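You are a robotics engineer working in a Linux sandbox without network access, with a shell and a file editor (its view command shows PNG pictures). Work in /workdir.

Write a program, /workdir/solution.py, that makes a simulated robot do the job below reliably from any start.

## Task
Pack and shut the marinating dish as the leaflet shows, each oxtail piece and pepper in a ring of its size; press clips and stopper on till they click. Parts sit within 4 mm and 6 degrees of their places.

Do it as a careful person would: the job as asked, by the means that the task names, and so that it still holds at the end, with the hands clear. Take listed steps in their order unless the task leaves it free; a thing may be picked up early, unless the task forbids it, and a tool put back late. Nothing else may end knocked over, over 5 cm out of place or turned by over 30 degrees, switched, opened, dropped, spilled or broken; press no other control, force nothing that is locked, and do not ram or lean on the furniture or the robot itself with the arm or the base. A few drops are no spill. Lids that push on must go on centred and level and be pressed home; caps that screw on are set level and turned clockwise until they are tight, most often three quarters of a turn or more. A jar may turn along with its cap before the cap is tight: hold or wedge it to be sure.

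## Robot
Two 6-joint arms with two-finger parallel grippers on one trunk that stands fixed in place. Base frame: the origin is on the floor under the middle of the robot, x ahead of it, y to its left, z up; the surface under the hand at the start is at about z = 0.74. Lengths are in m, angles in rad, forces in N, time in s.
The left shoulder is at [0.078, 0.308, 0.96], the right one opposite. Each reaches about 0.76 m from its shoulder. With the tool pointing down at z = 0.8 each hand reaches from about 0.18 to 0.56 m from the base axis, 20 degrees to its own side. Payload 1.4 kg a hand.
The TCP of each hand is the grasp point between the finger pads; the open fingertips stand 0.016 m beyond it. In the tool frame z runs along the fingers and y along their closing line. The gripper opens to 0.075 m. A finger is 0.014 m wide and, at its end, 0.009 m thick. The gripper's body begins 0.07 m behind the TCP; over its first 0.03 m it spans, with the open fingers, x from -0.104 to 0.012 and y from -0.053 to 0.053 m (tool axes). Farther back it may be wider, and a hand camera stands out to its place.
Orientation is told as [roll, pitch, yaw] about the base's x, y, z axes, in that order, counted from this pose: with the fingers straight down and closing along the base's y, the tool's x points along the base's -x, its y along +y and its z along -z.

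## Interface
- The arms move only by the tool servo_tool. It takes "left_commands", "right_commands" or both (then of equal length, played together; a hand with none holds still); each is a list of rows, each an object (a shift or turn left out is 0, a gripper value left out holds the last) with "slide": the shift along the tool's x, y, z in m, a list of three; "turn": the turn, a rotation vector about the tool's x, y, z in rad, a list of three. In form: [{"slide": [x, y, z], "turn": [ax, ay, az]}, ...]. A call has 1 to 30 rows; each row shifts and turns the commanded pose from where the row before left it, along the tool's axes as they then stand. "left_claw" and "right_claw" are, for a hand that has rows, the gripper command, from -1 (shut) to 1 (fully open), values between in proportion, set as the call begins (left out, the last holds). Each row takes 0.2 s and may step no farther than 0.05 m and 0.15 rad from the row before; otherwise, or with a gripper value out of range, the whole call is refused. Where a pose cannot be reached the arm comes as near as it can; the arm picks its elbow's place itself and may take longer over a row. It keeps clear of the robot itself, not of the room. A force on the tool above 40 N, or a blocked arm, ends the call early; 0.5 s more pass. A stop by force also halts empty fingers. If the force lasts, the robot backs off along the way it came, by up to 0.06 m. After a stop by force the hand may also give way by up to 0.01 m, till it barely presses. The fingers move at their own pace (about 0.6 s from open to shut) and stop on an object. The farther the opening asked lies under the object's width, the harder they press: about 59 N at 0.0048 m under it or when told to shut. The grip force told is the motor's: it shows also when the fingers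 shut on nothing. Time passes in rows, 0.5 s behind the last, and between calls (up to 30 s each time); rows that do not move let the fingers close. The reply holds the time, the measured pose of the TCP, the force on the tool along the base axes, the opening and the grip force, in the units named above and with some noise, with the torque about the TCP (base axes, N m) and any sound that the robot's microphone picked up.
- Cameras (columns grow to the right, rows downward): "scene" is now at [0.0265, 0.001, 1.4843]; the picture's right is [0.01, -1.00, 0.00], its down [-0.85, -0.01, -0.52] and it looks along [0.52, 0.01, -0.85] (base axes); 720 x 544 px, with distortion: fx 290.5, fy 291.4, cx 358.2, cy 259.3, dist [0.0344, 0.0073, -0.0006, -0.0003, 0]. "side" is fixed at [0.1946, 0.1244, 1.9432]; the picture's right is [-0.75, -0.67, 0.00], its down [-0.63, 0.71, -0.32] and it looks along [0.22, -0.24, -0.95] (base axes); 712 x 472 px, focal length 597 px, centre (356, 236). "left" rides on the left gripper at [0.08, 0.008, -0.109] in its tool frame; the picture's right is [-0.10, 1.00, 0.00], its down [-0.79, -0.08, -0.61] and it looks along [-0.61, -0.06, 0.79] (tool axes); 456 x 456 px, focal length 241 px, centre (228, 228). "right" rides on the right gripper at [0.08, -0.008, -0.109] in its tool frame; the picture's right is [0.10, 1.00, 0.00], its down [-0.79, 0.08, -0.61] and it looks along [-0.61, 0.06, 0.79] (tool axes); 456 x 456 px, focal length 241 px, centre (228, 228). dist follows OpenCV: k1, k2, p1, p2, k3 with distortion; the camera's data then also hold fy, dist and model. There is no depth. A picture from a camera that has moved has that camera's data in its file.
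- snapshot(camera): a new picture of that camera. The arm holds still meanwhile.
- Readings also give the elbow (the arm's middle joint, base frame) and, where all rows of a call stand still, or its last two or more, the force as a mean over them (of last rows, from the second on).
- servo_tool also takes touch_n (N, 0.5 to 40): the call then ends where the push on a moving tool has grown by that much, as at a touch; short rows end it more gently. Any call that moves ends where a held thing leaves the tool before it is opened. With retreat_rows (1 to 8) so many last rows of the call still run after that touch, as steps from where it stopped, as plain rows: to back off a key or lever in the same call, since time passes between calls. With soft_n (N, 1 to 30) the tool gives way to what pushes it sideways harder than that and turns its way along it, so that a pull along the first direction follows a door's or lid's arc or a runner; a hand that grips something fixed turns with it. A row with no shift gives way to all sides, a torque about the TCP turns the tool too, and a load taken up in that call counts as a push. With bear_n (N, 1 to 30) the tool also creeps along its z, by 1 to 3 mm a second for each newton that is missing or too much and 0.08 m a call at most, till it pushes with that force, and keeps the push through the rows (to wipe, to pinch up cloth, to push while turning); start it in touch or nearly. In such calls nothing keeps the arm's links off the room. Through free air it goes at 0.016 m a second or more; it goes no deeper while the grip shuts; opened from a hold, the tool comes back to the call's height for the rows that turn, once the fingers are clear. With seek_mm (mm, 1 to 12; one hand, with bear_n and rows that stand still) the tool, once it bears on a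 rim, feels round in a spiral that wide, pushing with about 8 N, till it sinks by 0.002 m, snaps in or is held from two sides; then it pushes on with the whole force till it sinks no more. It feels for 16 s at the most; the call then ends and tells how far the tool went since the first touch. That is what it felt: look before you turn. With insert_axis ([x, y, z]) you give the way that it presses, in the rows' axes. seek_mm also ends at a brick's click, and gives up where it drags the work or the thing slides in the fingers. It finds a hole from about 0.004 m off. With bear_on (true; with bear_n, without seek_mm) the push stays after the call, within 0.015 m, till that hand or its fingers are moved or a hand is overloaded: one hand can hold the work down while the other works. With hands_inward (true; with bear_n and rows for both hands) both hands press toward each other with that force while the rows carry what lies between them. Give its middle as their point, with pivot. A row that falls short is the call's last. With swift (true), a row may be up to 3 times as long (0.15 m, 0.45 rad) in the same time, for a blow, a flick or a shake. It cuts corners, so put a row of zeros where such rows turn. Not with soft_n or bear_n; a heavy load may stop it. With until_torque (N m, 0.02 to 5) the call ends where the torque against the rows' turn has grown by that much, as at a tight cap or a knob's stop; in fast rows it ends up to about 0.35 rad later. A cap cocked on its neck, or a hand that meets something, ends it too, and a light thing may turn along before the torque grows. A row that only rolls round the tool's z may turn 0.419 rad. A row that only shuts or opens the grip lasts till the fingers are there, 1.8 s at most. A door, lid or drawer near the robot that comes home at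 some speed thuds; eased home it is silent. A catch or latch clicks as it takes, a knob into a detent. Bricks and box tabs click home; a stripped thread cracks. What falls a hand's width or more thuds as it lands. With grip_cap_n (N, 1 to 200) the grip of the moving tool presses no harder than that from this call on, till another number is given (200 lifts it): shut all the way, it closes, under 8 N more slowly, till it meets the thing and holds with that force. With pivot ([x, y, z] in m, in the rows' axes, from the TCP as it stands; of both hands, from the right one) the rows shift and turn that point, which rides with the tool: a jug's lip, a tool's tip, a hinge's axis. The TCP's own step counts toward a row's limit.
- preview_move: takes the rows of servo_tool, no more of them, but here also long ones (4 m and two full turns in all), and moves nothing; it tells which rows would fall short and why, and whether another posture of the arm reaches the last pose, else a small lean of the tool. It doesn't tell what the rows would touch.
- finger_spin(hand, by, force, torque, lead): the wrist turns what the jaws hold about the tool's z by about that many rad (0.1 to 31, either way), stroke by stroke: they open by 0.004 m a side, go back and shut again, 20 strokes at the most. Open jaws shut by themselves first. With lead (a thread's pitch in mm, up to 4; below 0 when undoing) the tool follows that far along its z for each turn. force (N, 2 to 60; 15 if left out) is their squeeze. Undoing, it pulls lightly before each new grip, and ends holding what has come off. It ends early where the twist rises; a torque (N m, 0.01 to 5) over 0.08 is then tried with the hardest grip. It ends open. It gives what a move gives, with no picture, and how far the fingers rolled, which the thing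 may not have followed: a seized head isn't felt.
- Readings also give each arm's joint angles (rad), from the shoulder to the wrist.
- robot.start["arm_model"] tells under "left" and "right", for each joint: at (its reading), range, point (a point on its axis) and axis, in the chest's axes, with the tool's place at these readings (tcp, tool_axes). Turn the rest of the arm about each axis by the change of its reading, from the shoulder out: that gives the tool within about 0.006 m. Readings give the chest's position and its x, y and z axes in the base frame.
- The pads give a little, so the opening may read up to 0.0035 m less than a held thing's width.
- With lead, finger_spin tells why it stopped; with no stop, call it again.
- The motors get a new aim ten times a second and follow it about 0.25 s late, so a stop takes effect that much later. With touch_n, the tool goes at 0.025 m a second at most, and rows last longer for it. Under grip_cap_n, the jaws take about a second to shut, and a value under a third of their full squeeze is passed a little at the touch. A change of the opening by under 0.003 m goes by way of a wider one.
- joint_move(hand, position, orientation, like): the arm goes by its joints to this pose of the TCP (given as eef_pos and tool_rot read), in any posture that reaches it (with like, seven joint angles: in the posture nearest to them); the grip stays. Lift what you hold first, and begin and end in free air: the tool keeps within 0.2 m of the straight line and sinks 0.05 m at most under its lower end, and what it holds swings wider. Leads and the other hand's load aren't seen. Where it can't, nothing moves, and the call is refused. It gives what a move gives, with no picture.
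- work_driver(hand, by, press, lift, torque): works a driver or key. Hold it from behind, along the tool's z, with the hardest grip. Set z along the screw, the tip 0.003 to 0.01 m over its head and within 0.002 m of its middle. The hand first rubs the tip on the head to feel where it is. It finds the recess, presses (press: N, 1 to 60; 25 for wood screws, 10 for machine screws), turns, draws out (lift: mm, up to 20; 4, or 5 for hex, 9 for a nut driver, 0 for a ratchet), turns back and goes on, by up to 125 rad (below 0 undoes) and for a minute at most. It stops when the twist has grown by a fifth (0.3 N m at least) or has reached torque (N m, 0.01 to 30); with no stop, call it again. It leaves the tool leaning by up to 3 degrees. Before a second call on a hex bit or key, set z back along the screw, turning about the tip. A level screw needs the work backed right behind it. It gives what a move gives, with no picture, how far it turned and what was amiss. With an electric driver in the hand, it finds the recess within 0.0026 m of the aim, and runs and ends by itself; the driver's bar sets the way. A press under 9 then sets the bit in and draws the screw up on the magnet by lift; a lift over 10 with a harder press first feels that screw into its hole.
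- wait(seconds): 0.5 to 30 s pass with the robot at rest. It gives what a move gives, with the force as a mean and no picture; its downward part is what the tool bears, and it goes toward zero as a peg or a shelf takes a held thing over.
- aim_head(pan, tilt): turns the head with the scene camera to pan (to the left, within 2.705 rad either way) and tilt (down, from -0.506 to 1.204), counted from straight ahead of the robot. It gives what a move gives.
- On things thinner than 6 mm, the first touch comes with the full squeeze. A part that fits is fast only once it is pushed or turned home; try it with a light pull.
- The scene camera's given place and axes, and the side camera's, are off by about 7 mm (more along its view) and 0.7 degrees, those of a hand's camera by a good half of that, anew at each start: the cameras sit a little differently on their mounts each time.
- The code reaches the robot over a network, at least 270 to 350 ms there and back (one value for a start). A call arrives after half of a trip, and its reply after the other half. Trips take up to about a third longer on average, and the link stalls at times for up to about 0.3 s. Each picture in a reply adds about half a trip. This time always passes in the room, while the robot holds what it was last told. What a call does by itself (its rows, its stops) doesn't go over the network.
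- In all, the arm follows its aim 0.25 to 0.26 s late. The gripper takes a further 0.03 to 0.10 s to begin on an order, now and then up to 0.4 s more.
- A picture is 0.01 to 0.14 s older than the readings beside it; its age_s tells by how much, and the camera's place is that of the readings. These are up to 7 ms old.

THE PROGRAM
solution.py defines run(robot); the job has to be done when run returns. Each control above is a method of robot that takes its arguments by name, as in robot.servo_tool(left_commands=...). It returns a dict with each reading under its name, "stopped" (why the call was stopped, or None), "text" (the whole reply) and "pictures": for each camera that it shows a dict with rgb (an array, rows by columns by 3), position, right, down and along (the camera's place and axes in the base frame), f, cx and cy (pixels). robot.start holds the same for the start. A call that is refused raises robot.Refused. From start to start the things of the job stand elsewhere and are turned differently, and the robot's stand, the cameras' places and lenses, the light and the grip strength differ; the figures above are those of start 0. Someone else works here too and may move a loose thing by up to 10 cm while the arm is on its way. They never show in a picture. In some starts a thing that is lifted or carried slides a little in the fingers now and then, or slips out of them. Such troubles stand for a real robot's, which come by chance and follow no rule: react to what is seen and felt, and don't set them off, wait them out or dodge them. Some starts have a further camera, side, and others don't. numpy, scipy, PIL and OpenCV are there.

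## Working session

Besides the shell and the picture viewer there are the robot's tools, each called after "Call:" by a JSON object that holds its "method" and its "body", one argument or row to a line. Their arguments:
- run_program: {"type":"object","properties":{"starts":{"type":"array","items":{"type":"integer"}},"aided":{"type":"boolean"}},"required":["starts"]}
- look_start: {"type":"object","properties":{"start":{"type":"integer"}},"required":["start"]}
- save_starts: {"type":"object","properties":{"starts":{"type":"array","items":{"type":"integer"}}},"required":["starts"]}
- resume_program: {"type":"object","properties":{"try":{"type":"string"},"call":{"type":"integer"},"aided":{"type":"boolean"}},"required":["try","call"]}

Start 0 reads:
time_s: 0.0
left_eef_pos: [0.2878, 0.4264, 0.9738]
left_tool_rot: [0.026, -0.004, 0.007]
left_contact_force: [0.1, -0.5, -0.1]
left_torque: [0.05, 0.01, -0.01]
left_finger_gap: 0.0751
left_finger_force: 0.0
left_joint angles: [-0.424, 0.093, 0.0, 1.752, 1.283, 1.593, -0.417]
left_elbow: [0.1015, 0.318, 1.2199]
right_eef_pos: [0.3393, -0.2033, 0.9691]
right_tool_rot: [0.007, -0.005, 0.0]
right_contact_force: [0.2, 0.0, -0.4]
right_torque: [-0.02, -0.02, 0.0]
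right_finger_gap: 0.0751
right_finger_force: 0.1
right_joint angles: [0.288, 0.243, 0.0, 1.593, 1.297, 1.566, 0.288]
right_elbow: [0.1387, -0.2753, 1.2172]
chest position: [-0.0, 0.0, 0.9599]
chest axes: [[1.0, 0.0, 0.0], [0.0, 1.0, 0.0], [0.0, 0.0, 1.0]]
head pan, tilt: [0.014, 1.023]
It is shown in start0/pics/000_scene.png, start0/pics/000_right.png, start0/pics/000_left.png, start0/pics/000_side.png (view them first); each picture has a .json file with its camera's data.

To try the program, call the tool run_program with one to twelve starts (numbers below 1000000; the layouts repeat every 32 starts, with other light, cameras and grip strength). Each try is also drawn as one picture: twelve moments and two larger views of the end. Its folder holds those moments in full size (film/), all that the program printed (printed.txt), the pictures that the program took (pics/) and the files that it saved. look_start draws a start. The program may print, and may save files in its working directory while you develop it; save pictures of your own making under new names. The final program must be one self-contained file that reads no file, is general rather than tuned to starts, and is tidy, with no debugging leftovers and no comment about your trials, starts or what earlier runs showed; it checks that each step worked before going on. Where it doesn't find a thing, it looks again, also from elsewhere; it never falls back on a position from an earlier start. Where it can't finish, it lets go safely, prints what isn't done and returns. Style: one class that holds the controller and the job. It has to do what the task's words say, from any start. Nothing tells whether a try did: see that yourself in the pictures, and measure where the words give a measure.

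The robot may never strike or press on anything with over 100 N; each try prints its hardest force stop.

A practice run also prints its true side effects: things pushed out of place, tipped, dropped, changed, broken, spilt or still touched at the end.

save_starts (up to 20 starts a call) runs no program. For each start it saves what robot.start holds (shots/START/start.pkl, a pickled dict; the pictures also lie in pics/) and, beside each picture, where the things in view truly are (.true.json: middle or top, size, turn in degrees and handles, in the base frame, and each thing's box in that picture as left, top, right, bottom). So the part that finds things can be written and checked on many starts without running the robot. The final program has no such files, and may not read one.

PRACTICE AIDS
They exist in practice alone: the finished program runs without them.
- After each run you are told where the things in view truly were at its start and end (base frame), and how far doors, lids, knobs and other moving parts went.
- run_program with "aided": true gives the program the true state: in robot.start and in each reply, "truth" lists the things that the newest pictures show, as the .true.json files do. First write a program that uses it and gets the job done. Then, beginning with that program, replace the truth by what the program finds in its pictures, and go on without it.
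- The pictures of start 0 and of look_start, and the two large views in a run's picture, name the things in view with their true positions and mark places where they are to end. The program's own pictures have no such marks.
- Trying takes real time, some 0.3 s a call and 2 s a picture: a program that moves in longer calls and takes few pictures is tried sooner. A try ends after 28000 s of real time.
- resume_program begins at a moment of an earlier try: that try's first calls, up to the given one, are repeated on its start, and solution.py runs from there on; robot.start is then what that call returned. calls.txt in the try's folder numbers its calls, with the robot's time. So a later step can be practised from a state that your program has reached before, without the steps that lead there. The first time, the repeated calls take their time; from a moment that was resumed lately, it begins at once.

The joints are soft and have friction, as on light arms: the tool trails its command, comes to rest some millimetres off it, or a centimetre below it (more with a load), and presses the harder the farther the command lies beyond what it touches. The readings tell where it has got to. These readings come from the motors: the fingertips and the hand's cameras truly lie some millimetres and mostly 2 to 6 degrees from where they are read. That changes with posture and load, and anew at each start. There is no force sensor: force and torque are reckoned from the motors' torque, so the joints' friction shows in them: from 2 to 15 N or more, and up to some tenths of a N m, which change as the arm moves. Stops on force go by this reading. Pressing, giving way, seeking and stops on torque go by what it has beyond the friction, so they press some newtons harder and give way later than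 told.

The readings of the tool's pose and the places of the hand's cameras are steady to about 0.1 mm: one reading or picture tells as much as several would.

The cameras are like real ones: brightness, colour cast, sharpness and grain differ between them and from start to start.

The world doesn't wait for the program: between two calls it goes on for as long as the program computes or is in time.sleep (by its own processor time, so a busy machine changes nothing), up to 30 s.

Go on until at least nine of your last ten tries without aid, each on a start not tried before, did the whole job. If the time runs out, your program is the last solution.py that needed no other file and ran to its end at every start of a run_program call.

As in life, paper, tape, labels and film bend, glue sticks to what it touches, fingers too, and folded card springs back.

```bash
cd /workdir; ls -laR . | head -50; for f in start0/pics/*.json; do echo $f; cat $f; echo; done; nproc; python3 -c "import cv2, scipy, numpy; print(cv2.__version__, scipy.__version__, numpy.__version__)"
```

```text
.:
total 16
drwxr-xr-x  4 agent agent 4096 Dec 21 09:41 .
drwxr-xr-x 22 root  root  4096 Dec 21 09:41 ..
drwxr-xr-x  2 agent agent 4096 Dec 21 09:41 pics
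drwxr-xr-x  3 agent agent 4096 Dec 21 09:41 start0

./pics:
total 8
drwxr-xr-x 2 agent agent 4096 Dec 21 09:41 .
drwxr-xr-x 4 agent agent 4096 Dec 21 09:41 ..

./start0:
total 12
drwxr-xr-x 3 agent agent 4096 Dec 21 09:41 .
drwxr-xr-x 4 agent agent 4096 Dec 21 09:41 ..
drwxr-xr-x 2 agent agent 4096 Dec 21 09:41 pics

./start0/pics:
total 1576
drwxr-xr-x 2 agent agent   4096 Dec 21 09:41 .
drwxr-xr-x 3 agent agent   4096 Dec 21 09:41 ..
-rw-r--r-- 1 agent agent    197 Jan  1  1970 000_left.json
-rw-r--r-- 1 agent agent 271633 Jan  1  1970 000_left.png
-rw-r--r-- 1 agent agent    198 Jan  1  1970 000_right.json
-rw-r--r-- 1 agent agent 314241 Jan  1  1970 000_right.png
-rw-r--r-- 1 agent agent    276 Jan  1  1970 000_scene.json
-rw-r--r-- 1 agent agent 485893 Jan  1  1970 000_scene.png
-rw-r--r-- 1 agent agent    198 Jan  1  1970 000_side.json
-rw-r--r-- 1 agent agent 509545 Jan  1  1970 000_side.png
start0/pics/000_left.json
{"position": [0.2078, 0.4311, 1.0824], "right": [0.0922, 0.9954, 0.025], "down": [0.7851, -0.088, 0.6131], "along": [0.6124, -0.0368, -0.7896], "f": 241.1, "cx": 228.0, "cy": 228.0, "age_s": 0.096}
start0/pics/000_right.json
{"position": [0.2585, -0.213, 1.0788], "right": [-0.0963, 0.9953, 0.0055], "down": [0.7835, 0.0723, 0.6171], "along": [0.6139, 0.0637, -0.7868], "f": 241.1, "cx": 228.0, "cy": 228.0, "age_s": 0.117}
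start0/pics/000_scene.json
{"position": [0.0265, 0.001, 1.4843], "right": [0.0133, -0.9999, 0.0], "down": [-0.8531, -0.0114, -0.5216], "along": [0.5215, 0.0069, -0.8532], "f": 290.5, "cx": 358.2, "cy": 259.3, "fy": 291.4, "dist": [0.0344, 0.0073, -0.0006, -0.0003, 0], "model": "radial", "age_s": 0.094}
start0/pics/000_side.json
{"position": [0.1946, 0.1244, 1.9432], "right": [-0.7459, -0.666, 0.0], "down": [-0.6302, 0.7059, -0.3234], "along": [0.2154, -0.2413, -0.9463], "f": 596.7, "cx": 356.0, "cy": 236.0, "age_s": 0.126}
2
4.12.0 1.16.1 2.3.5
```

View /workdir/start0/pics/000_scene.png

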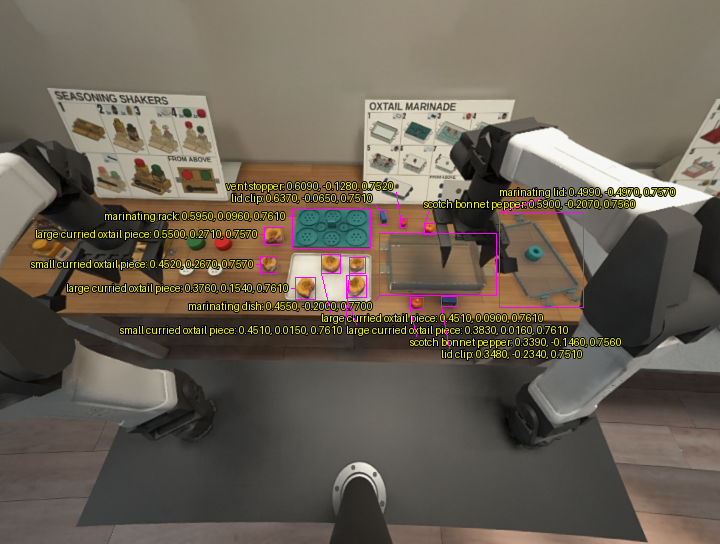

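View /workdir/start0/pics/000_right.png

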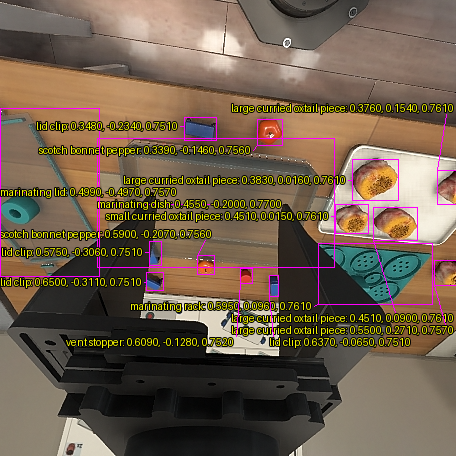

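View /workdir/start0/pics/000_left.png

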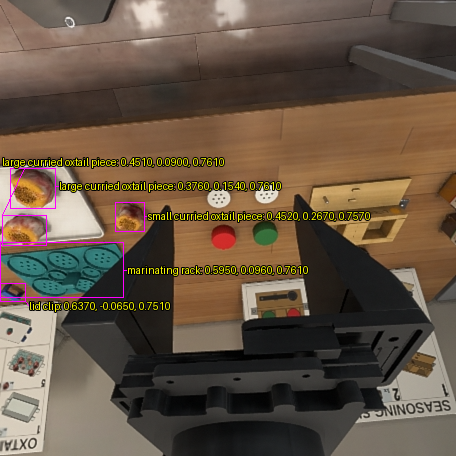

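View /workdir/start0/pics/000_side.png

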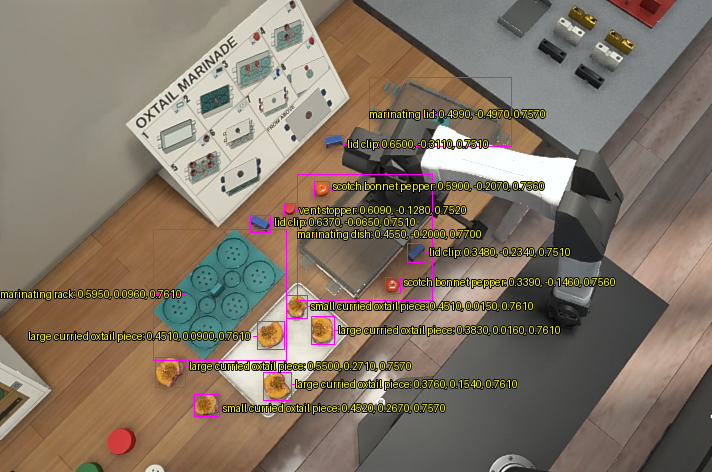

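Call:
{"method": "save_starts", "body": {
  "starts": [0,1,2,3,4,5,6,7,8,9,10,11,12,13,14,15]
}}

```text
shots/0: start.pkl, pics/000_scene.true.json, pics/000_right.true.json, pics/000_left.true.json, pics/000_side.true.json
shots/1: start.pkl, pics/000_scene.true.json, pics/000_right.true.json, pics/000_left.true.json, pics/000_side.true.json
shots/2: start.pkl, pics/000_scene.true.json, pics/000_right.true.json, pics/000_left.true.json, pics/000_side.true.json
shots/3: start.pkl, pics/000_scene.true.json, pics/000_right.true.json, pics/000_left.true.json, pics/000_side.true.json
shots/4: start.pkl, pics/000_scene.true.json, pics/000_right.true.json, pics/000_left.true.json, pics/000_side.true.json
shots/5: start.pkl, pics/000_scene.true.json, pics/000_right.true.json, pics/000_left.true.json, pics/000_side.true.json
shots/6: start.pkl, pics/000_scene.true.json, pics/000_right.true.json, pics/000_left.true.json, pics/000_side.true.json
shots/7: start.pkl, pics/000_scene.true.json, pics/000_right.true.json, pics/000_left.true.json, pics/000_side.true.json
shots/8: start.pkl, pics/000_scene.true.json, pics/000_right.true.json, pics/000_left.true.json, pics/000_side.true.json
shots/9: start.pkl, pics/000_scene.true.json, pics/000_right.true.json, pics/000_left.true.json, pics/000_side.true.json
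shots/10: start.pkl, pics/000_scene.true.json, pics/000_right.true.json, pics/000_left.true.json, pics/000_side.true.json
shots/11: start.pkl, pics/000_scene.true.json, pics/000_right.true.json, pics/000_left.true.json, pics/000_side.true.json
shots/12: start.pkl, pics/000_scene.true.json, pics/000_right.true.json, pics/000_left.true.json, pics/000_side.true.json
shots/13: start.pkl, pics/000_scene.true.json, pics/000_right.true.json, pics/000_left.true.json, pics/000_side.true.json
shots/14: start.pkl, pics/000_scene.true.json, pics/000_right.true.json, pics/000_left.true.json, pics/000_side.true.json
shots/15: start.pkl, pics/000_scene.true.json, pics/000_right.true.json, pics/000_left.true.json, pics/000_side.true.json
```

Call:
{"method": "look_start", "body": {
  "start": 1
}}

```text
time_s: 0.0
left_eef_pos: [0.3206, 0.0909, 0.9697]
left_tool_rot: [-0.008, 0.0, -0.002]
left_contact_force: [0.1, -0.5, 0.8]
left_torque: [0.02, 0.01, -0.01]
left_finger_gap: 0.0752
left_finger_force: 0.0
left_joint angles: [0.599, 0.374, 0.0, 1.422, 1.342, 1.564, 0.597]
left_elbow: [0.1581, 0.2356, 1.2047]
right_eef_pos: [0.3304, -0.2158, 1.0006]
right_tool_rot: [0.007, -0.002, -0.002]
right_contact_force: [-0.8, -0.4, 0.1]
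right_torque: [0.02, 0.01, 0.01]
right_finger_gap: 0.0748
right_finger_force: 0.0
right_joint angles: [0.258, 0.204, 0.0, 1.517, 1.417, 1.566, 0.258]
right_elbow: [0.1325, -0.2819, 1.2192]
chest position: [-0.0001, 0.0002, 0.9598]
chest axes: [[1.0, 0.0, 0.0], [0.0, 1.0, 0.0], [0.0, 0.0, 1.0]]
head pan, tilt: [-0.035, 1.059]
pictures: runs/002_start1/pics/000_scene.png, runs/002_start1/pics/000_right.png, runs/002_start1/pics/000_left.png, runs/002_start1/pics/000_side.png
```

```bash
cd /workdir; ls -R shots/0 runs; cat shots/0/pics/000_scene.true.json; python3 -c "
import pickle
d=pickle.load(open('shots/0/start.pkl','rb'))
for k,v in d.items():
    if k=='pictures':
        for c,p in v.items(): print(c,{a:(b if a!='rgb' else b.shape) for a,b in p.items()})
    else: print(k,repr(v))
"
```

```text
runs:
002_start1

runs/002_start1:
pics

runs/002_start1/pics:
000_left.json
000_left.png
000_right.json
000_right.png
000_scene.json
000_scene.png
000_side.json
000_side.png

shots/0:
pics
start.pkl

shots/0/pics:
000_left.json
000_left.png
000_left.true.json
000_right.json
000_right.png
000_right.true.json
000_scene.json
000_scene.png
000_scene.true.json
000_side.json
000_side.png
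000_side.true.json
{"time_s": 0.0, "things": [{"name": "marinating dish", "centre": [0.455, -0.2, 0.77], "size": [0.306, 0.164, 0.06], "yaw": -90.0, "tilt": 0, "foot_top_z": [0.74, 0.8], "box": [379, 233, 496, 295]}, {"name": "marinating rack", "centre": [0.595, 0.096, 0.761], "size": [0.235, 0.149, 0.042], "yaw": -89.0, "tilt": 0, "foot_top_z": [0.74, 0.782], "box": [292, 209, 370, 248]}, {"name": "large curried oxtail piece", "centre": [0.376, 0.154, 0.761], "size": [0.047, 0.056, 0.035], "yaw": -94.0, "tilt": 0, "foot_top_z": [0.744, 0.779], "box": [295, 277, 315, 299]}, {"name": "large curried oxtail piece", "centre": [0.451, 0.09, 0.761], "size": [0.047, 0.056, 0.035], "yaw": -4.0, "tilt": 0, "foot_top_z": [0.744, 0.779], "box": [321, 254, 340, 273]}, {"name": "large curried oxtail piece", "centre": [0.383, 0.016, 0.761], "size": [0.047, 0.056, 0.035], "yaw": 63.0, "tilt": 0, "foot_top_z": [0.744, 0.779], "box": [346, 275, 366, 297]}, {"name": "large curried oxtail piece", "centre": [0.55, 0.271, 0.757], "size": [0.047, 0.056, 0.035], "yaw": -155.0, "tilt": 0, "foot_top_z": [0.74, 0.775], "box": [264, 227, 283, 244]}, {"name": "small curried oxtail piece", "centre": [0.452, 0.267, 0.757], "size": [0.039, 0.043, 0.035], "yaw": 131.0, "tilt": 0, "foot_top_z": [0.74, 0.775], "box": [260, 256, 277, 273]}, {"name": "small curried oxtail piece", "centre": [0.451, 0.015, 0.761], "size": [0.039, 0.043, 0.035], "yaw": -4.0, "tilt": 0, "foot_top_z": [0.744, 0.779], "box": [349, 257, 365, 273]}, {"name": "scotch bonnet pepper", "centre": [0.59, -0.207, 0.756], "size": [0.031, 0.031, 0.032], "yaw": 70.0, "tilt": 0, "foot_top_z": [0.74, 0.772], "box": [424, 223, 435, 234]}, {"name": "scotch bonnet pepper", "centre": [0.339, -0.146, 0.756], "size": [0.031, 0.031, 0.032], "yaw": -174.0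, "tilt": 0, "foot_top_z": [0.74, 0.772], "box": [410, 297, 423, 309]}, {"name": "marinating lid", "centre": [0.499, -0.497, 0.757], "size": [0.306, 0.164, 0.034], "yaw": 14.0, "tilt": 0, "foot_top_z": [0.74, 0.774], "box": [499, 212, 583, 307]}, {"name": "lid clip", "centre": [0.65, -0.311, 0.751], "size": [0.016, 0.037, 0.023], "yaw": -35.0, "tilt": 0, "foot_top_z": [0.74, 0.763]}, {"name": "lid clip", "centre": [0.348, -0.234, 0.751], "size": [0.016, 0.037, 0.023], "yaw": -4.0, "tilt": 0, "foot_top_z": [0.74, 0.763], "box": [441, 296, 457, 306]}, {"name": "lid clip", "centre": [0.637, -0.065, 0.751], "size": [0.016, 0.037, 0.023], "yaw": -76.0, "tilt": 0, "foot_top_z": [0.74, 0.763], "box": [379, 210, 387, 224]}, {"name": "lid clip", "centre": [0.575, -0.306, 0.751], "size": [0.016, 0.037, 0.023], "yaw": -75.0, "tilt": 0, "foot_top_z": [0.74, 0.763]}, {"name": "vent stopper", "centre": [0.609, -0.128, 0.752], "size": [0.022, 0.022, 0.025], "yaw": 82.0, "tilt": 0, "foot_top_z": [0.74, 0.765], "box": [400, 218, 407, 227]}]}stopped None
text 'time_s: 0.0\nleft_eef_pos: [0.2878, 0.4264, 0.9738]\nleft_tool_rot: [0.026, -0.004, 0.007]\nleft_contact_force: [0.1, -0.5, -0.1]\nleft_torque: [0.05, 0.01, -0.01]\nleft_finger_gap: 0.0751\nleft_finger_force: 0.0\nleft_joint angles: [-0.424, 0.093, 0.0, 1.752, 1.283, 1.593, -0.417]\nleft_elbow: [0.1015, 0.318, 1.2199]\nright_eef_pos: [0.3393, -0.2033, 0.9691]\nright_tool_rot: [0.007, -0.005, 0.0]\nright_contact_force: [0.2, 0.0, -0.4]\nright_torque: [-0.02, -0.02, 0.0]\nright_finger_gap: 0.0751\nright_finger_force: 0.1\nright_joint angles: [0.288, 0.243, 0.0, 1.593, 1.297, 1.566, 0.288]\nright_elbow: [0.1387, -0.2753, 1.2172]\nchest position: [-0.0, 0.0, 0.9599]\nchest axes: [[1.0, 0.0, 0.0], [0.0, 1.0, 0.0], [0.0, 0.0, 1.0]]\nhead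 pan, tilt: [0.014, 1.023]'
time_s 0.0
left_eef_pos [0.2878, 0.4264, 0.9738]
left_tool_rot [0.026, -0.004, 0.007]
left_contact_force [0.1, -0.5, -0.1]
left_torque [0.05, 0.01, -0.01]
left_finger_gap 0.0751
left_finger_force 0.0
left_joint angles [-0.424, 0.093, 0.0, 1.752, 1.283, 1.593, -0.417]
left_elbow [0.1015, 0.318, 1.2199]
right_eef_pos [0.3393, -0.2033, 0.9691]
right_tool_rot [0.007, -0.005, 0.0]
right_contact_force [0.2, 0.0, -0.4]
right_torque [-0.02, -0.02, 0.0]
right_finger_gap 0.0751
right_finger_force 0.1
right_joint angles [0.288, 0.243, 0.0, 1.593, 1.297, 1.566, 0.288]
right_elbow [0.1387, -0.2753, 1.2172]
chest position [-0.0, 0.0, 0.9599]
chest axes [[1.0, 0.0, 0.0], [0.0, 1.0, 0.0], [0.0, 0.0, 1.0]]
head pan, tilt [0.014, 1.023]
scene {'position': array([2.6500e-02, 1.0000e-03, 1.4843e+00]), 'right': array([ 0.0133, -0.9999,  0.    ]), 'down': array([-0.8531, -0.0114, -0.5216]), 'along': array([ 0.5215,  0.0069, -0.8532]), 'f': 290.5, 'cx': 358.2, 'cy': 259.3, 'fy': 291.4, 'dist': array([ 0.0344,  0.0073, -0.0006, -0.0003,  0.    ]), 'model': 'radial', 'age_s': 0.094, 'rgb': (544, 720, 3)}
right {'position': array([ 0.2585, -0.213 ,  1.0788]), 'right': array([-0.0963,  0.9953,  0.0055]), 'down': array([0.7835, 0.0723, 0.6171]), 'along': array([ 0.6139,  0.0637, -0.7868]), 'f': 241.1, 'cx': 228.0, 'cy': 228.0, 'age_s': 0.117, 'rgb': (456, 456, 3)}
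left {'position': array([0.2078, 0.4311, 1.0824]), 'right': array([0.0922, 0.9954, 0.025 ]), 'down': array([ 0.7851, -0.088 ,  0.6131]), 'along': array([ 0.6124, -0.0368, -0.7896]), 'f': 241.1, 'cx': 228.0, 'cy': 228.0, 'age_s': 0.096, 'rgb': (456, 456, 3)}
side {'position': array([0.1946, 0.1244, 1.9432]), 'right': array([-0.7459, -0.666 ,  0.    ]), 'down': array([-0.6302,  0.7059, -0.3234]), 'along': array([ 0.2154, -0.2413, -0.9463]), 'f': 596.7, 'cx': 356.0, 'cy': 236.0, 'age_s': 0.126, 'rgb': (472, 712, 3)}
arm_model {'left': {'at': [-0.42359, 0.09303, 0.0, 1.75196, 1.28317, 1.59331, -0.41731], 'range': [[-2.58309, 3.01942], [-1.53589, 2.05949], [0.0, 0.0], [0.03491, 3.05433], [-1.53589, 1.53589], [0.03491, 3.10669], [-2.05949, 2.05949]], 'point': [[0.06, 0.3, -0.0409], [0.0782, 0.3082, 0.0], [0.0782, 0.3082, 0.0], [0.1006, 0.3183, 0.2629], [0.3304, 0.4219, 0.2543], [0.3673, 0.4386, 0.1808], [0.3314, 0.4233, 0.145]], 'axis': [[0.0, 0.0, -1.0], [-0.4111, 0.9116, 0.0], [0.0, 0.0, 0.0], [-0.4111, 0.9116, 0.0], [-0.4111, 0.9116, 0.0], [0.9115, 0.4111, 0.0134], [-0.003, -0.026, 0.9997]], 'slides': [False, False, False, False, False, False, False], 'tcp': [0.2878, 0.4264, 0.0139], 'tool_axes': [[-1.0, -0.0064, -0.0032], [-0.0065, 0.9996, 0.026], [0.003, 0.026, -0.9997]]}, 'right': {'at': [0.28815, 0.2433, 0.0, 1.59383, 1.2973, 1.56521, 0.2885], 'range': [[-2.58309, 3.01942], [-1.53589, 2.05949], [0.0, 0.0], [0.03491, 3.05433], [-1.53589, 1.53589], [0.03491, 3.10669], [-2.05949, 2.05949]], 'point': [[0.06, -0.3, -0.0409], [0.0792, -0.2943, 0.0], [0.0792, -0.2943, 0.0], [0.1401, -0.2762, 0.2562], [0.3819, -0.2045, 0.2496], [0.4203, -0.1932, 0.1759], [0.3826, -0.2042, 0.1403]], 'axis': [[0.0, 0.0, 1.0], [-0.2842, 0.9588, 0.0], [0.0, 0.0, 0.0], [-0.2842, 0.9588, 0.0], [-0.2842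, 0.9588, 0.0], [-0.9587, -0.2842, -0.0071], [0.0052, 0.0073, -1.0]], 'slides': [False, False, False, False, False, False, False], 'tcp': [0.3393, -0.2032, 0.0091], 'tool_axes': [[-1.0, 0.0004, -0.0052], [0.0003, 1.0, 0.0073], [0.0052, 0.0073, -1.0]]}}
```

Call:
{"method": "save_starts", "body": {
  "starts": [16,17,18,19]
}}

```text
shots/16: start.pkl, pics/000_scene.true.json, pics/000_right.true.json, pics/000_left.true.json, pics/000_side.true.json
shots/17: start.pkl, pics/000_scene.true.json, pics/000_right.true.json, pics/000_left.true.json, pics/000_side.true.json
shots/18: start.pkl, pics/000_scene.true.json, pics/000_right.true.json, pics/000_left.true.json, pics/000_side.true.json
shots/19: start.pkl, pics/000_scene.true.json, pics/000_right.true.json, pics/000_left.true.json, pics/000_side.true.json
```

View /workdir/runs/002_start1/pics/000_scene.png

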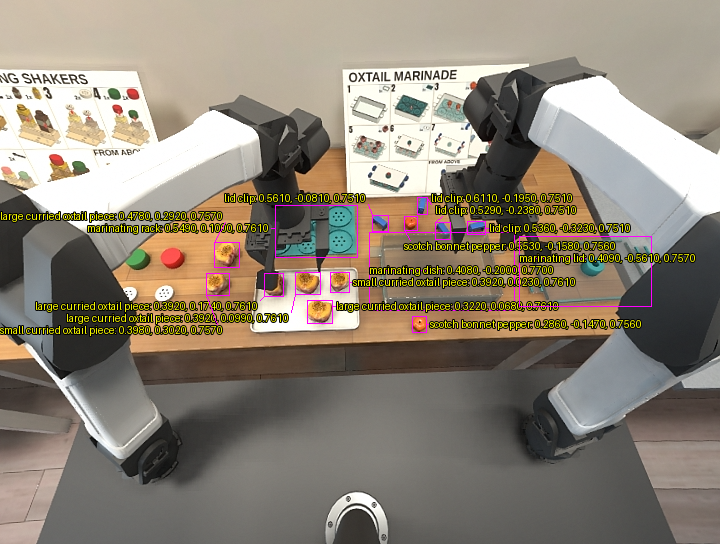

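```bash
cd /workdir; mkdir -p dev/img; cat > dev/tab.py <<'E'
import json,glob,os,pickle
for s in range(32):
    if not os.path.exists(f'shots/{s}'): continue
    th={}
    for f in glob.glob(f'shots/{s}/pics/*.true.json'):
        for t in json.load(open(f))['things']:
            th[(t['name'],tuple(t['centre']))]=t
    d=pickle.load(open(f'shots/{s}/start.pkl','rb'))
    print('==',s,list(d['pictures']),d['left_eef_pos'],d['right_eef_pos'])
    by={}
    for t in th.values(): by.setdefault(t['name'],[]).append(t)
    for n,l in sorted(by.items()):
        print('  ',n[:14],l[0]['size'],' '.join(f"({t['centre'][0]:.2f},{t['centre'][1]:.2f},z{t['foot_top_z'][0]:.3f},{t['yaw']:.0f}"+(f",T{t['tilt']}" if t['tilt'] else '')+")" for t in l))
E
python3 dev/tab.py
python3 -c "
from PIL import Image
im=Image.open('shots/0/pics/000_side.png').crop((110,0,370,230)).rotate(-41,expand=True,resample=Image.BICUBIC)
im=im.resize((im.width*4,im.height*4),Image.LANCZOS); im.save('dev/img/leaf.png')
"
```

```text
== 0 ['scene', 'right', 'left', 'side'] [0.2878, 0.4264, 0.9738] [0.3393, -0.2033, 0.9691]
   large curried  [0.047, 0.056, 0.035] (0.38,0.15,z0.744,-94) (0.45,0.09,z0.744,-4) (0.38,0.02,z0.744,63) (0.55,0.27,z0.740,-155)
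   lid clip [0.016, 0.037, 0.023] (0.65,-0.31,z0.740,-35) (0.35,-0.23,z0.740,-4) (0.64,-0.07,z0.740,-76) (0.57,-0.31,z0.740,-75)
   marinating dis [0.306, 0.164, 0.06] (0.46,-0.20,z0.740,-90)
   marinating lid [0.306, 0.164, 0.034] (0.50,-0.50,z0.740,14)
   marinating rac [0.235, 0.149, 0.042] (0.59,0.10,z0.740,-89)
   scotch bonnet  [0.031, 0.031, 0.032] (0.59,-0.21,z0.740,70) (0.34,-0.15,z0.740,-174)
   small curried  [0.039, 0.043, 0.035] (0.45,0.27,z0.740,131) (0.45,0.01,z0.744,-4)
   vent stopper [0.022, 0.022, 0.025] (0.61,-0.13,z0.740,82)
== 1 ['scene', 'right', 'left', 'side'] [0.3206, 0.0909, 0.9697] [0.3304, -0.2158, 1.0006]
   large curried  [0.047, 0.056, 0.035] (0.39,0.17,z0.744,-70) (0.39,0.10,z0.744,-3) (0.32,0.07,z0.744,4) (0.48,0.29,z0.740,-95)
   lid clip [0.016, 0.037, 0.023] (0.56,-0.08,z0.740,-46) (0.53,-0.24,z0.740,-69) (0.61,-0.20,z0.740,-107) (0.54,-0.32,z0.740,11)
   marinating dis [0.306, 0.164, 0.06] (0.41,-0.20,z0.740,-90)
   marinating lid [0.306, 0.164, 0.034] (0.41,-0.56,z0.740,92)
   marinating rac [0.235, 0.149, 0.042] (0.55,0.10,z0.740,-90)
   scotch bonnet  [0.031, 0.031, 0.032] (0.29,-0.15,z0.740,50) (0.55,-0.16,z0.740,-100)
   small curried  [0.039, 0.043, 0.035] (0.40,0.30,z0.740,13) (0.39,0.02,z0.744,-3)
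   vent stopper [0.022, 0.022, 0.025] (0.60,-0.34,z0.740,51)
== 2 ['scene', 'right', 'left', 'side'] [0.3192, 0.0961, 0.9696] [0.3265, -0.2238, 0.9691]
   large curried  [0.047, 0.056, 0.035] (0.48,0.34,z0.740,-71) (0.34,0.14,z0.744,-7) (0.27,0.07,z0.744,60) (0.39,0.36,z0.740,179)
   lid clip [0.016, 0.037, 0.023] (0.52,-0.36,z0.740,4) (0.24,-0.13,z0.740,-100) (0.44,-0.35,z0.740,141) (0.48,-0.06,z0.740,123)
   marinating dis [0.306, 0.164, 0.06] (0.35,-0.15,z0.740,-90)
   marinating lid [0.306, 0.164, 0.034] (0.39,-0.52,z0.740,-17)
   marinating rac [0.235, 0.149, 0.042] (0.50,0.14,z0.740,-90)
   scotch bonnet  [0.031, 0.031, 0.032] (0.56,-0.18,z0.740,148) (0.56,-0.06,z0.740,12)
   small curried  [0.039, 0.043, 0.035] (0.27,0.15,z0.744,-74) (0.34,0.06,z0.744,-7)
   vent stopper [0.022, 0.022, 0.025] (0.53,-0.11,z0.740,74)
== 3 ['scene', 'right', 'left', 'side'] [0.2812, 0.4373, 0.968] [0.2769, -0.1864, 1.0253]
   large curried  [0.047, 0.056, 0.035] (0.37,0.40,z0.740,-164) (0.49,0.40,z0.740,-21) (0.44,0.19,z0.744,-59) (0.44,0.27,z0.744,80)
   lid clip [0.016, 0.037, 0.023] (0.58,-0.09,z0.740,-165) (0.66,-0.32,z0.740,-61) (0.65,-0.18,z0.740,132) (0.64,-0.24,z0.740,42)
   marinating dis [0.306, 0.164, 0.06] (0.46,-0.10,z0.740,-90)
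   marinating lid [0.306, 0.164, 0.034] (0.51,-0.48,z0.740,168)
   marinating rac [0.235, 0.149, 0.042] (0.68,0.30,z0.740,128)
   scotch bonnet  [0.031, 0.031, 0.032] (0.59,-0.16,z0.740,77) (0.37,-0.31,z0.740,-16)
   small curried  [0.039, 0.043, 0.035] (0.33,-0.01,z0.740,75) (0.47,0.12,z0.744,-1)
   vent stopper [0.022, 0.022, 0.025] (0.58,-0.01,z0.740,-2)
== 4 ['scene', 'right', 'left', 'side'] [0.2743, 0.0048, 0.9697] [0.295, -0.2623, 0.9689]
   large curried  [0.047, 0.056, 0.035] (0.40,0.12,z0.744,-70) (0.40,0.05,z0.744,-3) (0.34,-0.03,z0.744,64) (0.34,0.12,z0.744,131)
   lid clip [0.016, 0.037, 0.023] (0.53,-0.30,z0.740,-70) (0.36,-0.46,z0.740,154) (0.55,-0.24,z0.740,-73) (0.59,-0.37,z0.740,102)
   marinating dis [0.306, 0.164, 0.06] (0.41,-0.24,z0.740,-89)
   marinating lid [0.306, 0.164, 0.034] (0.50,-0.60,z0.740,-96)
   marinating rac [0.235, 0.149, 0.042] (0.55,0.07,z0.740,-93)
   scotch bonnet  [0.031, 0.031, 0.032] (0.53,-0.11,z0.740,160) (0.58,-0.17,z0.740,-15)
   small curried  [0.039, 0.043, 0.035] (0.41,0.21,z0.740,-132) (0.40,-0.03,z0.744,-3)
   vent stopper [0.022, 0.022, 0.025] (0.53,-0.38,z0.740,63)
== 5 ['scene', 'right', 'left', 'side'] [0.2645, 0.0736, 1.0114] [0.3218, -0.2273, 0.969]
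   large curried  [0.047, 0.056, 0.035] (0.35,0.28,z0.744,-70) (0.28,0.17,z0.744,-38) (0.38,0.37,z0.740,171) (0.29,0.28,z0.744,131)
   lid clip [0.016, 0.037, 0.023] (0.23,-0.19,z0.740,42) (0.49,-0.24,z0.740,48) (0.51,-0.16,z0.740,-37) (0.49,-0.01,z0.740,92)
   marinating dis [0.306, 0.164, 0.06] (0.35,-0.10,z0.740,-90)
   marinating lid [0.306, 0.164, 0.034] (0.38,-0.44,z0.740,35)
   marinating rac [0.235, 0.149, 0.042] (0.50,0.20,z0.740,-93)
   scotch bonnet  [0.031, 0.031, 0.032] (0.51,0.04,z0.740,-99) (0.23,-0.04,z0.740,-82)
   small curried  [0.039, 0.043, 0.035] (0.49,-0.08,z0.740,49) (0.35,0.12,z0.744,-3)
   vent stopper [0.022, 0.022, 0.025] (0.57,-0.07,z0.740,-46)
== 6 ['scene', 'right', 'left', 'side'] [0.2723, 0.0336, 0.9699] [0.2908, -0.266, 0.9691]
   large curried  [0.047, 0.056, 0.035] (0.36,0.14,z0.744,27) (0.26,0.19,z0.740,107) (0.29,-0.03,z0.744,64) (0.47,-0.03,z0.740,-128)
   lid clip [0.016, 0.037, 0.023] (0.50,-0.20,z0.740,0) (0.23,-0.16,z0.740,50) (0.56,-0.41,z0.740,-166) (0.25,-0.27,z0.740,3)
   marinating dis [0.306, 0.164, 0.06] (0.35,-0.25,z0.740,-90)
   marinating lid [0.306, 0.164, 0.034] (0.40,-0.62,z0.740,50)
   marinating rac [0.235, 0.149, 0.042] (0.50,0.15,z0.740,92)
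   scotch bonnet  [0.031, 0.031, 0.032] (0.56,-0.04,z0.740,34) (0.51,-0.10,z0.740,124)
   small curried  [0.039, 0.043, 0.035] (0.28,0.05,z0.744,-70) (0.35,-0.03,z0.744,-3)
   vent stopper [0.022, 0.022, 0.025] (0.56,-0.23,z0.740,-165)
== 7 ['scene', 'right', 'left', 'side'] [0.2941, 0.4061, 0.9677] [0.3282, -0.2227, 0.9962]
   large curried  [0.047, 0.056, 0.035] (0.39,0.17,z0.744,-94) (0.45,0.08,z0.744,-7) (0.37,0.01,z0.744,60) (0.44,0.29,z0.740,91)
   lid clip [0.016, 0.037, 0.023] (0.67,-0.21,z0.740,-10) (0.61,-0.13,z0.740,-114) (0.57,-0.39,z0.740,-37) (0.53,-0.07,z0.740,98)
   marinating dis [0.306, 0.164, 0.06] (0.40,-0.23,z0.740,-92)
   marinating lid [0.306, 0.164, 0.034] (0.58,-0.61,z0.740,-80)
   marinating rac [0.235, 0.149, 0.042] (0.60,0.15,z0.740,-83)
   scotch bonnet  [0.031, 0.031, 0.032] (0.63,-0.04,z0.740,-171) (0.54,-0.27,z0.740,-68)
   small curried  [0.039, 0.043, 0.035] (0.38,0.09,z0.744,-74) (0.44,0.00,z0.744,-7)
   vent stopper [0.022, 0.022, 0.025] (0.55,-0.21,z0.740,83)
== 8 ['scene', 'right', 'left', 'side'] [0.2809, 0.4328, 0.9673] [0.3572, -0.2523, 0.9691]
   large curried  [0.047, 0.056, 0.035] (0.47,0.10,z0.744,13) (0.39,0.28,z0.740,160) (0.39,0.03,z0.744,64) (0.39,0.17,z0.744,131)
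   lid clip [0.016, 0.037, 0.023] (0.47,-0.41,z0.740,-41) (0.57,-0.25,z0.740,-81) (0.56,-0.32,z0.740,2) (0.67,-0.32,z0.740,-171)
   marinating dis [0.306, 0.164, 0.06] (0.43,-0.20,z0.740,-83)
   marinating lid [0.306, 0.164, 0.034] (0.64,-0.54,z0.740,180)
   marinating rac [0.235, 0.149, 0.042] (0.60,0.10,z0.740,-90)
   scotch bonnet  [0.031, 0.031, 0.032] (0.59,-0.07,z0.740,141) (0.63,-0.17,z0.740,-41)
   small curried  [0.039, 0.043, 0.035] (0.38,0.10,z0.744,-70) (0.45,0.02,z0.744,-3)
   vent stopper [0.022, 0.022, 0.025] (0.66,-0.07,z0.740,-159)
== 9 ['scene', 'right', 'left', 'side'] [0.3152, 0.2387, 0.9689] [0.2888, -0.4201, 0.9673]
   large curried  [0.047, 0.056, 0.035] (0.34,0.31,z0.744,-100) (0.38,0.24,z0.744,-3) (0.31,0.16,z0.744,64) (0.38,0.43,z0.740,-126)
   lid clip [0.016, 0.037, 0.023] (0.51,-0.06,z0.740,47) (0.49,0.14,z0.740,21) (0.52,-0.18,z0.740,-171) (0.56,-0.13,z0.740,-131)
   marinating dis [0.306, 0.164, 0.06] (0.38,-0.07,z0.740,-94)
   marinating lid [0.306, 0.164, 0.034] (0.45,-0.33,z0.740,1)
   marinating rac [0.235, 0.149, 0.042] (0.56,0.33,z0.740,-75)
   scotch bonnet  [0.031, 0.031, 0.032] (0.60,-0.05,z0.740,-72) (0.57,0.14,z0.740,-151)
   small curried  [0.039, 0.043, 0.035] (0.27,0.44,z0.740,-162) (0.38,0.16,z0.744,-3)
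   vent stopper [0.022, 0.022, 0.025] (0.59,-0.19,z0.740,-149)
== 10 ['scene', 'right', 'left', 'side'] [0.2666, 0.056, 0.9696] [0.3373, -0.2047, 0.969]
   large curried  [0.047, 0.056, 0.035] (0.42,0.05,z0.744,15) (0.46,0.25,z0.740,-14) (0.34,-0.03,z0.744,64) (0.34,0.12,z0.744,131)
   lid clip [0.016, 0.037, 0.023] (0.60,-0.39,z0.740,-11) (0.55,-0.19,z0.740,47) (0.60,-0.21,z0.740,-103) (0.53,-0.41,z0.740,-74)
   marinating dis [0.306, 0.164, 0.06] (0.41,-0.25,z0.740,-90)
   marinating lid [0.306, 0.164, 0.034] (0.46,-0.63,z0.740,121)
   marinating rac [0.235, 0.149, 0.042] (0.67,0.10,z0.740,-153)
   scotch bonnet  [0.031, 0.031, 0.032] (0.54,-0.09,z0.740,25) (0.60,-0.06,z0.740,65)
   small curried  [0.039, 0.043, 0.035] (0.33,0.05,z0.744,-70) (0.28,-0.16,z0.740,-165)
   vent stopper [0.022, 0.022, 0.025] (0.57,-0.31,z0.740,-144)
== 11 ['scene', 'right', 'left', 'side'] [0.3157, 0.1065, 0.9699] [0.3062, -0.1399, 0.9928]
   large curried  [0.047, 0.056, 0.035] (0.36,0.28,z0.744,-69) (0.37,0.41,z0.740,177) (0.29,0.14,z0.744,105) (0.29,0.23,z0.744,-1)
   lid clip [0.016, 0.037, 0.023] (0.51,-0.21,z0.740,-179) (0.49,-0.16,z0.740,-92) (0.57,-0.20,z0.740,146) (0.41,-0.28,z0.740,98)
   marinating dis [0.306, 0.164, 0.06] (0.35,-0.10,z0.740,-90)
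   marinating lid [0.306, 0.164, 0.034] (0.40,-0.48,z0.740,-98)
   marinating rac [0.235, 0.149, 0.042] (0.53,0.24,z0.740,-92)
   scotch bonnet  [0.031, 0.031, 0.032] (0.54,0.03,z0.740,-65) (0.51,-0.07,z0.740,67)
   small curried  [0.039, 0.043, 0.035] (0.22,0.01,z0.740,164) (0.36,0.13,z0.744,-2)
   vent stopper [0.022, 0.022, 0.025] (0.54,-0.15,z0.740,170)
== 12 ['scene', 'right', 'left', 'side'] [0.273, 0.0286, 0.9697] [0.3069, -0.2489, 0.9694]
   large curried  [0.047, 0.056, 0.035] (0.30,0.12,z0.744,-70) (0.30,0.05,z0.744,-3) (0.23,-0.00,z0.744,13) (0.47,0.23,z0.740,-88)
   lid clip [0.016, 0.037, 0.023] (0.17,-0.15,z0.740,162) (0.47,-0.45,z0.740,121) (0.43,-0.28,z0.740,-78) (0.24,-0.43,z0.740,-112)
   marinating dis [0.306, 0.164, 0.06] (0.30,-0.25,z0.740,-90)
   marinating lid [0.306, 0.164, 0.034] (0.33,-0.62,z0.740,84)
   marinating rac [0.235, 0.149, 0.042] (0.45,0.05,z0.740,-90)
   scotch bonnet  [0.031, 0.031, 0.032] (0.43,-0.22,z0.740,152) (0.50,-0.12,z0.740,99)
   small curried  [0.039, 0.043, 0.035] (0.35,0.23,z0.740,-172) (0.30,-0.03,z0.744,-3)
   vent stopper [0.022, 0.022, 0.025] (0.45,-0.17,z0.740,-170)
== 13 ['scene', 'right', 'left', 'side'] [0.2699, 0.047, 0.9696] [0.284, -0.1766, 1.0023]
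   large curried  [0.047, 0.056, 0.035] (0.30,0.28,z0.740,-85) (0.35,0.08,z0.744,-1) (0.29,0.01,z0.744,66) (0.34,0.16,z0.744,-85)
   lid clip [0.016, 0.037, 0.023] (0.56,-0.20,z0.740,-9) (0.44,-0.42,z0.740,16) (0.24,-0.12,z0.740,-15) (0.53,-0.39,z0.740,148)
   marinating dis [0.306, 0.164, 0.06] (0.35,-0.22,z0.740,-91)
   marinating lid [0.306, 0.164, 0.034] (0.34,-0.57,z0.740,9)
   marinating rac [0.235, 0.149, 0.042] (0.51,0.13,z0.740,-91)
   scotch bonnet  [0.031, 0.031, 0.032] (0.49,-0.24,z0.740,-56) (0.50,-0.06,z0.740,-133)
   small curried  [0.039, 0.043, 0.035] (0.42,0.29,z0.740,159) (0.36,0.01,z0.744,-1)
   vent stopper [0.022, 0.022, 0.025] (0.56,-0.10,z0.740,165)
== 14 ['scene', 'right', 'left', 'side'] [0.2725, -0.012, 0.9701] [0.31, -0.2909, 0.9689]
   large curried  [0.047, 0.056, 0.035] (0.33,0.27,z0.740,-169) (0.37,0.08,z0.744,-12) (0.30,0.02,z0.744,55) (0.32,0.17,z0.744,122)
   lid clip [0.016, 0.037, 0.023] (0.50,-0.24,z0.740,-113) (0.55,-0.30,z0.740,-81) (0.53,-0.20,z0.740,90) (0.48,-0.32,z0.740,-54)
   marinating dis [0.306, 0.164, 0.06] (0.34,-0.22,z0.740,-84)
   marinating lid [0.306, 0.164, 0.034] (0.38,-0.56,z0.740,154)
   marinating rac [0.235, 0.149, 0.042] (0.58,0.17,z0.740,76)
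   scotch bonnet  [0.031, 0.031, 0.032] (0.49,-0.04,z0.740,37) (0.55,-0.15,z0.740,-168)
   small curried  [0.039, 0.043, 0.035] (0.30,0.09,z0.744,-79) (0.36,0.01,z0.744,-12)
   vent stopper [0.022, 0.022, 0.025] (0.54,-0.35,z0.740,-117)
== 15 ['scene', 'right', 'left', 'side'] [0.3154, 0.1154, 0.9689] [0.2373, -0.4912, 1.0028]
   large curried  [0.047, 0.056, 0.035] (0.44,0.23,z0.744,-71) (0.44,0.15,z0.744,-4) (0.37,0.08,z0.744,63) (0.37,0.23,z0.744,130)
   lid clip [0.016, 0.037, 0.023] (0.63,-0.31,z0.740,-57) (0.56,-0.34,z0.740,139) (0.33,-0.04,z0.740,57) (0.65,-0.21,z0.740,-18)
   marinating dis [0.306, 0.164, 0.06] (0.47,-0.14,z0.740,-90)
   marinating lid [0.306, 0.164, 0.034] (0.50,-0.54,z0.740,-154)
   marinating rac [0.235, 0.149, 0.042] (0.60,0.16,z0.740,-89)
   scotch bonnet  [0.031, 0.031, 0.032] (0.61,-0.01,z0.740,-174) (0.64,-0.14,z0.740,125)
   small curried  [0.039, 0.043, 0.035] (0.43,0.34,z0.740,-56) (0.44,0.07,z0.744,-4)
   vent stopper [0.022, 0.022, 0.025] (0.58,-0.24,z0.740,104)
== 16 ['scene', 'right', 'left', 'side'] [0.2819, 0.4314, 0.9677] [0.2913, -0.164, 0.9921]
   large curried  [0.047, 0.056, 0.035] (0.36,0.28,z0.744,-79) (0.35,0.21,z0.744,-12) (0.28,0.14,z0.744,55) (0.30,0.29,z0.744,122)
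   lid clip [0.016, 0.037, 0.023] (0.45,-0.11,z0.740,-143) (0.46,0.03,z0.740,-48) (0.54,0.11,z0.740,-75) (0.48,-0.15,z0.740,88)
   marinating dis [0.306, 0.164, 0.06] (0.32,-0.09,z0.740,-86)
   marinating lid [0.306, 0.164, 0.034] (0.41,-0.40,z0.740,-178)
   marinating rac [0.235, 0.149, 0.042] (0.58,0.26,z0.740,96)
   scotch bonnet  [0.031, 0.031, 0.032] (0.51,-0.10,z0.740,-21) (0.46,-0.23,z0.740,0)
   small curried  [0.039, 0.043, 0.035] (0.52,0.05,z0.740,-87) (0.34,0.13,z0.744,-12)
   vent stopper [0.022, 0.022, 0.025] (0.38,-0.29,z0.740,-154)
== 17 ['scene', 'right', 'left', 'side'] [0.2816, 0.4364, 1.0073] [0.3459, -0.2426, 0.9898]
   large curried  [0.047, 0.056, 0.035] (0.45,0.20,z0.744,-71) (0.45,0.12,z0.744,-4) (0.38,0.05,z0.744,63) (0.41,0.29,z0.740,7)
   lid clip [0.016, 0.037, 0.023] (0.34,-0.12,z0.740,-6) (0.63,-0.26,z0.740,121) (0.64,-0.33,z0.740,-81) (0.57,-0.27,z0.740,171)
   marinating dis [0.306, 0.164, 0.06] (0.46,-0.17,z0.740,-89)
   marinating lid [0.306, 0.164, 0.034] (0.49,-0.49,z0.740,-167)
   marinating rac [0.235, 0.149, 0.042] (0.63,0.22,z0.740,79)
   scotch bonnet  [0.031, 0.031, 0.032] (0.59,-0.06,z0.740,-100) (0.60,-0.18,z0.740,170)
   small curried  [0.039, 0.043, 0.035] (0.32,0.18,z0.740,-16) (0.45,0.05,z0.744,-4)
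   vent stopper [0.022, 0.022, 0.025] (0.61,0.01,z0.740,72)
== 18 ['scene', 'right', 'left', 'side'] [0.3101, 0.1233, 0.9694] [0.2954, -0.1563, 1.0082]
   large curried  [0.047, 0.056, 0.035] (0.48,-0.01,z0.740,-95) (0.40,0.14,z0.744,32) (0.34,0.02,z0.744,64) (0.34,0.31,z0.740,40)
   lid clip [0.016, 0.037, 0.023] (0.59,-0.27,z0.740,161) (0.52,-0.19,z0.740,-179) (0.53,-0.30,z0.740,134) (0.52,-0.36,z0.740,-20)
   marinating dis [0.306, 0.164, 0.06] (0.40,-0.21,z0.740,-94)
   marinating lid [0.306, 0.164, 0.034] (0.46,-0.49,z0.740,-1)
   marinating rac [0.235, 0.149, 0.042] (0.61,0.19,z0.740,102)
   scotch bonnet  [0.031, 0.031, 0.032] (0.57,-0.13,z0.740,-28) (0.57,-0.03,z0.740,23)
   small curried  [0.039, 0.043, 0.035] (0.47,0.28,z0.740,-10) (0.41,0.02,z0.744,-3)
   vent stopper [0.022, 0.022, 0.025] (0.52,-0.08,z0.740,-102)
== 19 ['scene', 'right', 'left', 'side'] [0.2547, 0.0965, 1.004] [0.3438, -0.1948, 0.969]
   large curried  [0.047, 0.056, 0.035] (0.27,0.33,z0.740,116) (0.39,0.21,z0.744,-176) (0.28,0.07,z0.744,51) (0.31,0.22,z0.744,118)
   lid clip [0.016, 0.037, 0.023] (0.49,-0.07,z0.740,-147) (0.51,-0.17,z0.740,62) (0.47,-0.26,z0.740,-20) (0.52,-0.29,z0.740,-170)
   marinating dis [0.306, 0.164, 0.06] (0.31,-0.17,z0.740,-92)
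   marinating lid [0.306, 0.164, 0.034] (0.44,-0.48,z0.740,-2)
   marinating rac [0.235, 0.149, 0.042] (0.60,0.21,z0.740,-168)
   scotch bonnet  [0.031, 0.031, 0.032] (0.43,-0.06,z0.740,179) (0.48,-0.00,z0.740,-41)
   small curried  [0.039, 0.043, 0.035] (0.29,0.14,z0.744,-83) (0.34,0.05,z0.744,-16)
   vent stopper [0.022, 0.022, 0.025] (0.55,-0.02,z0.740,151)
```

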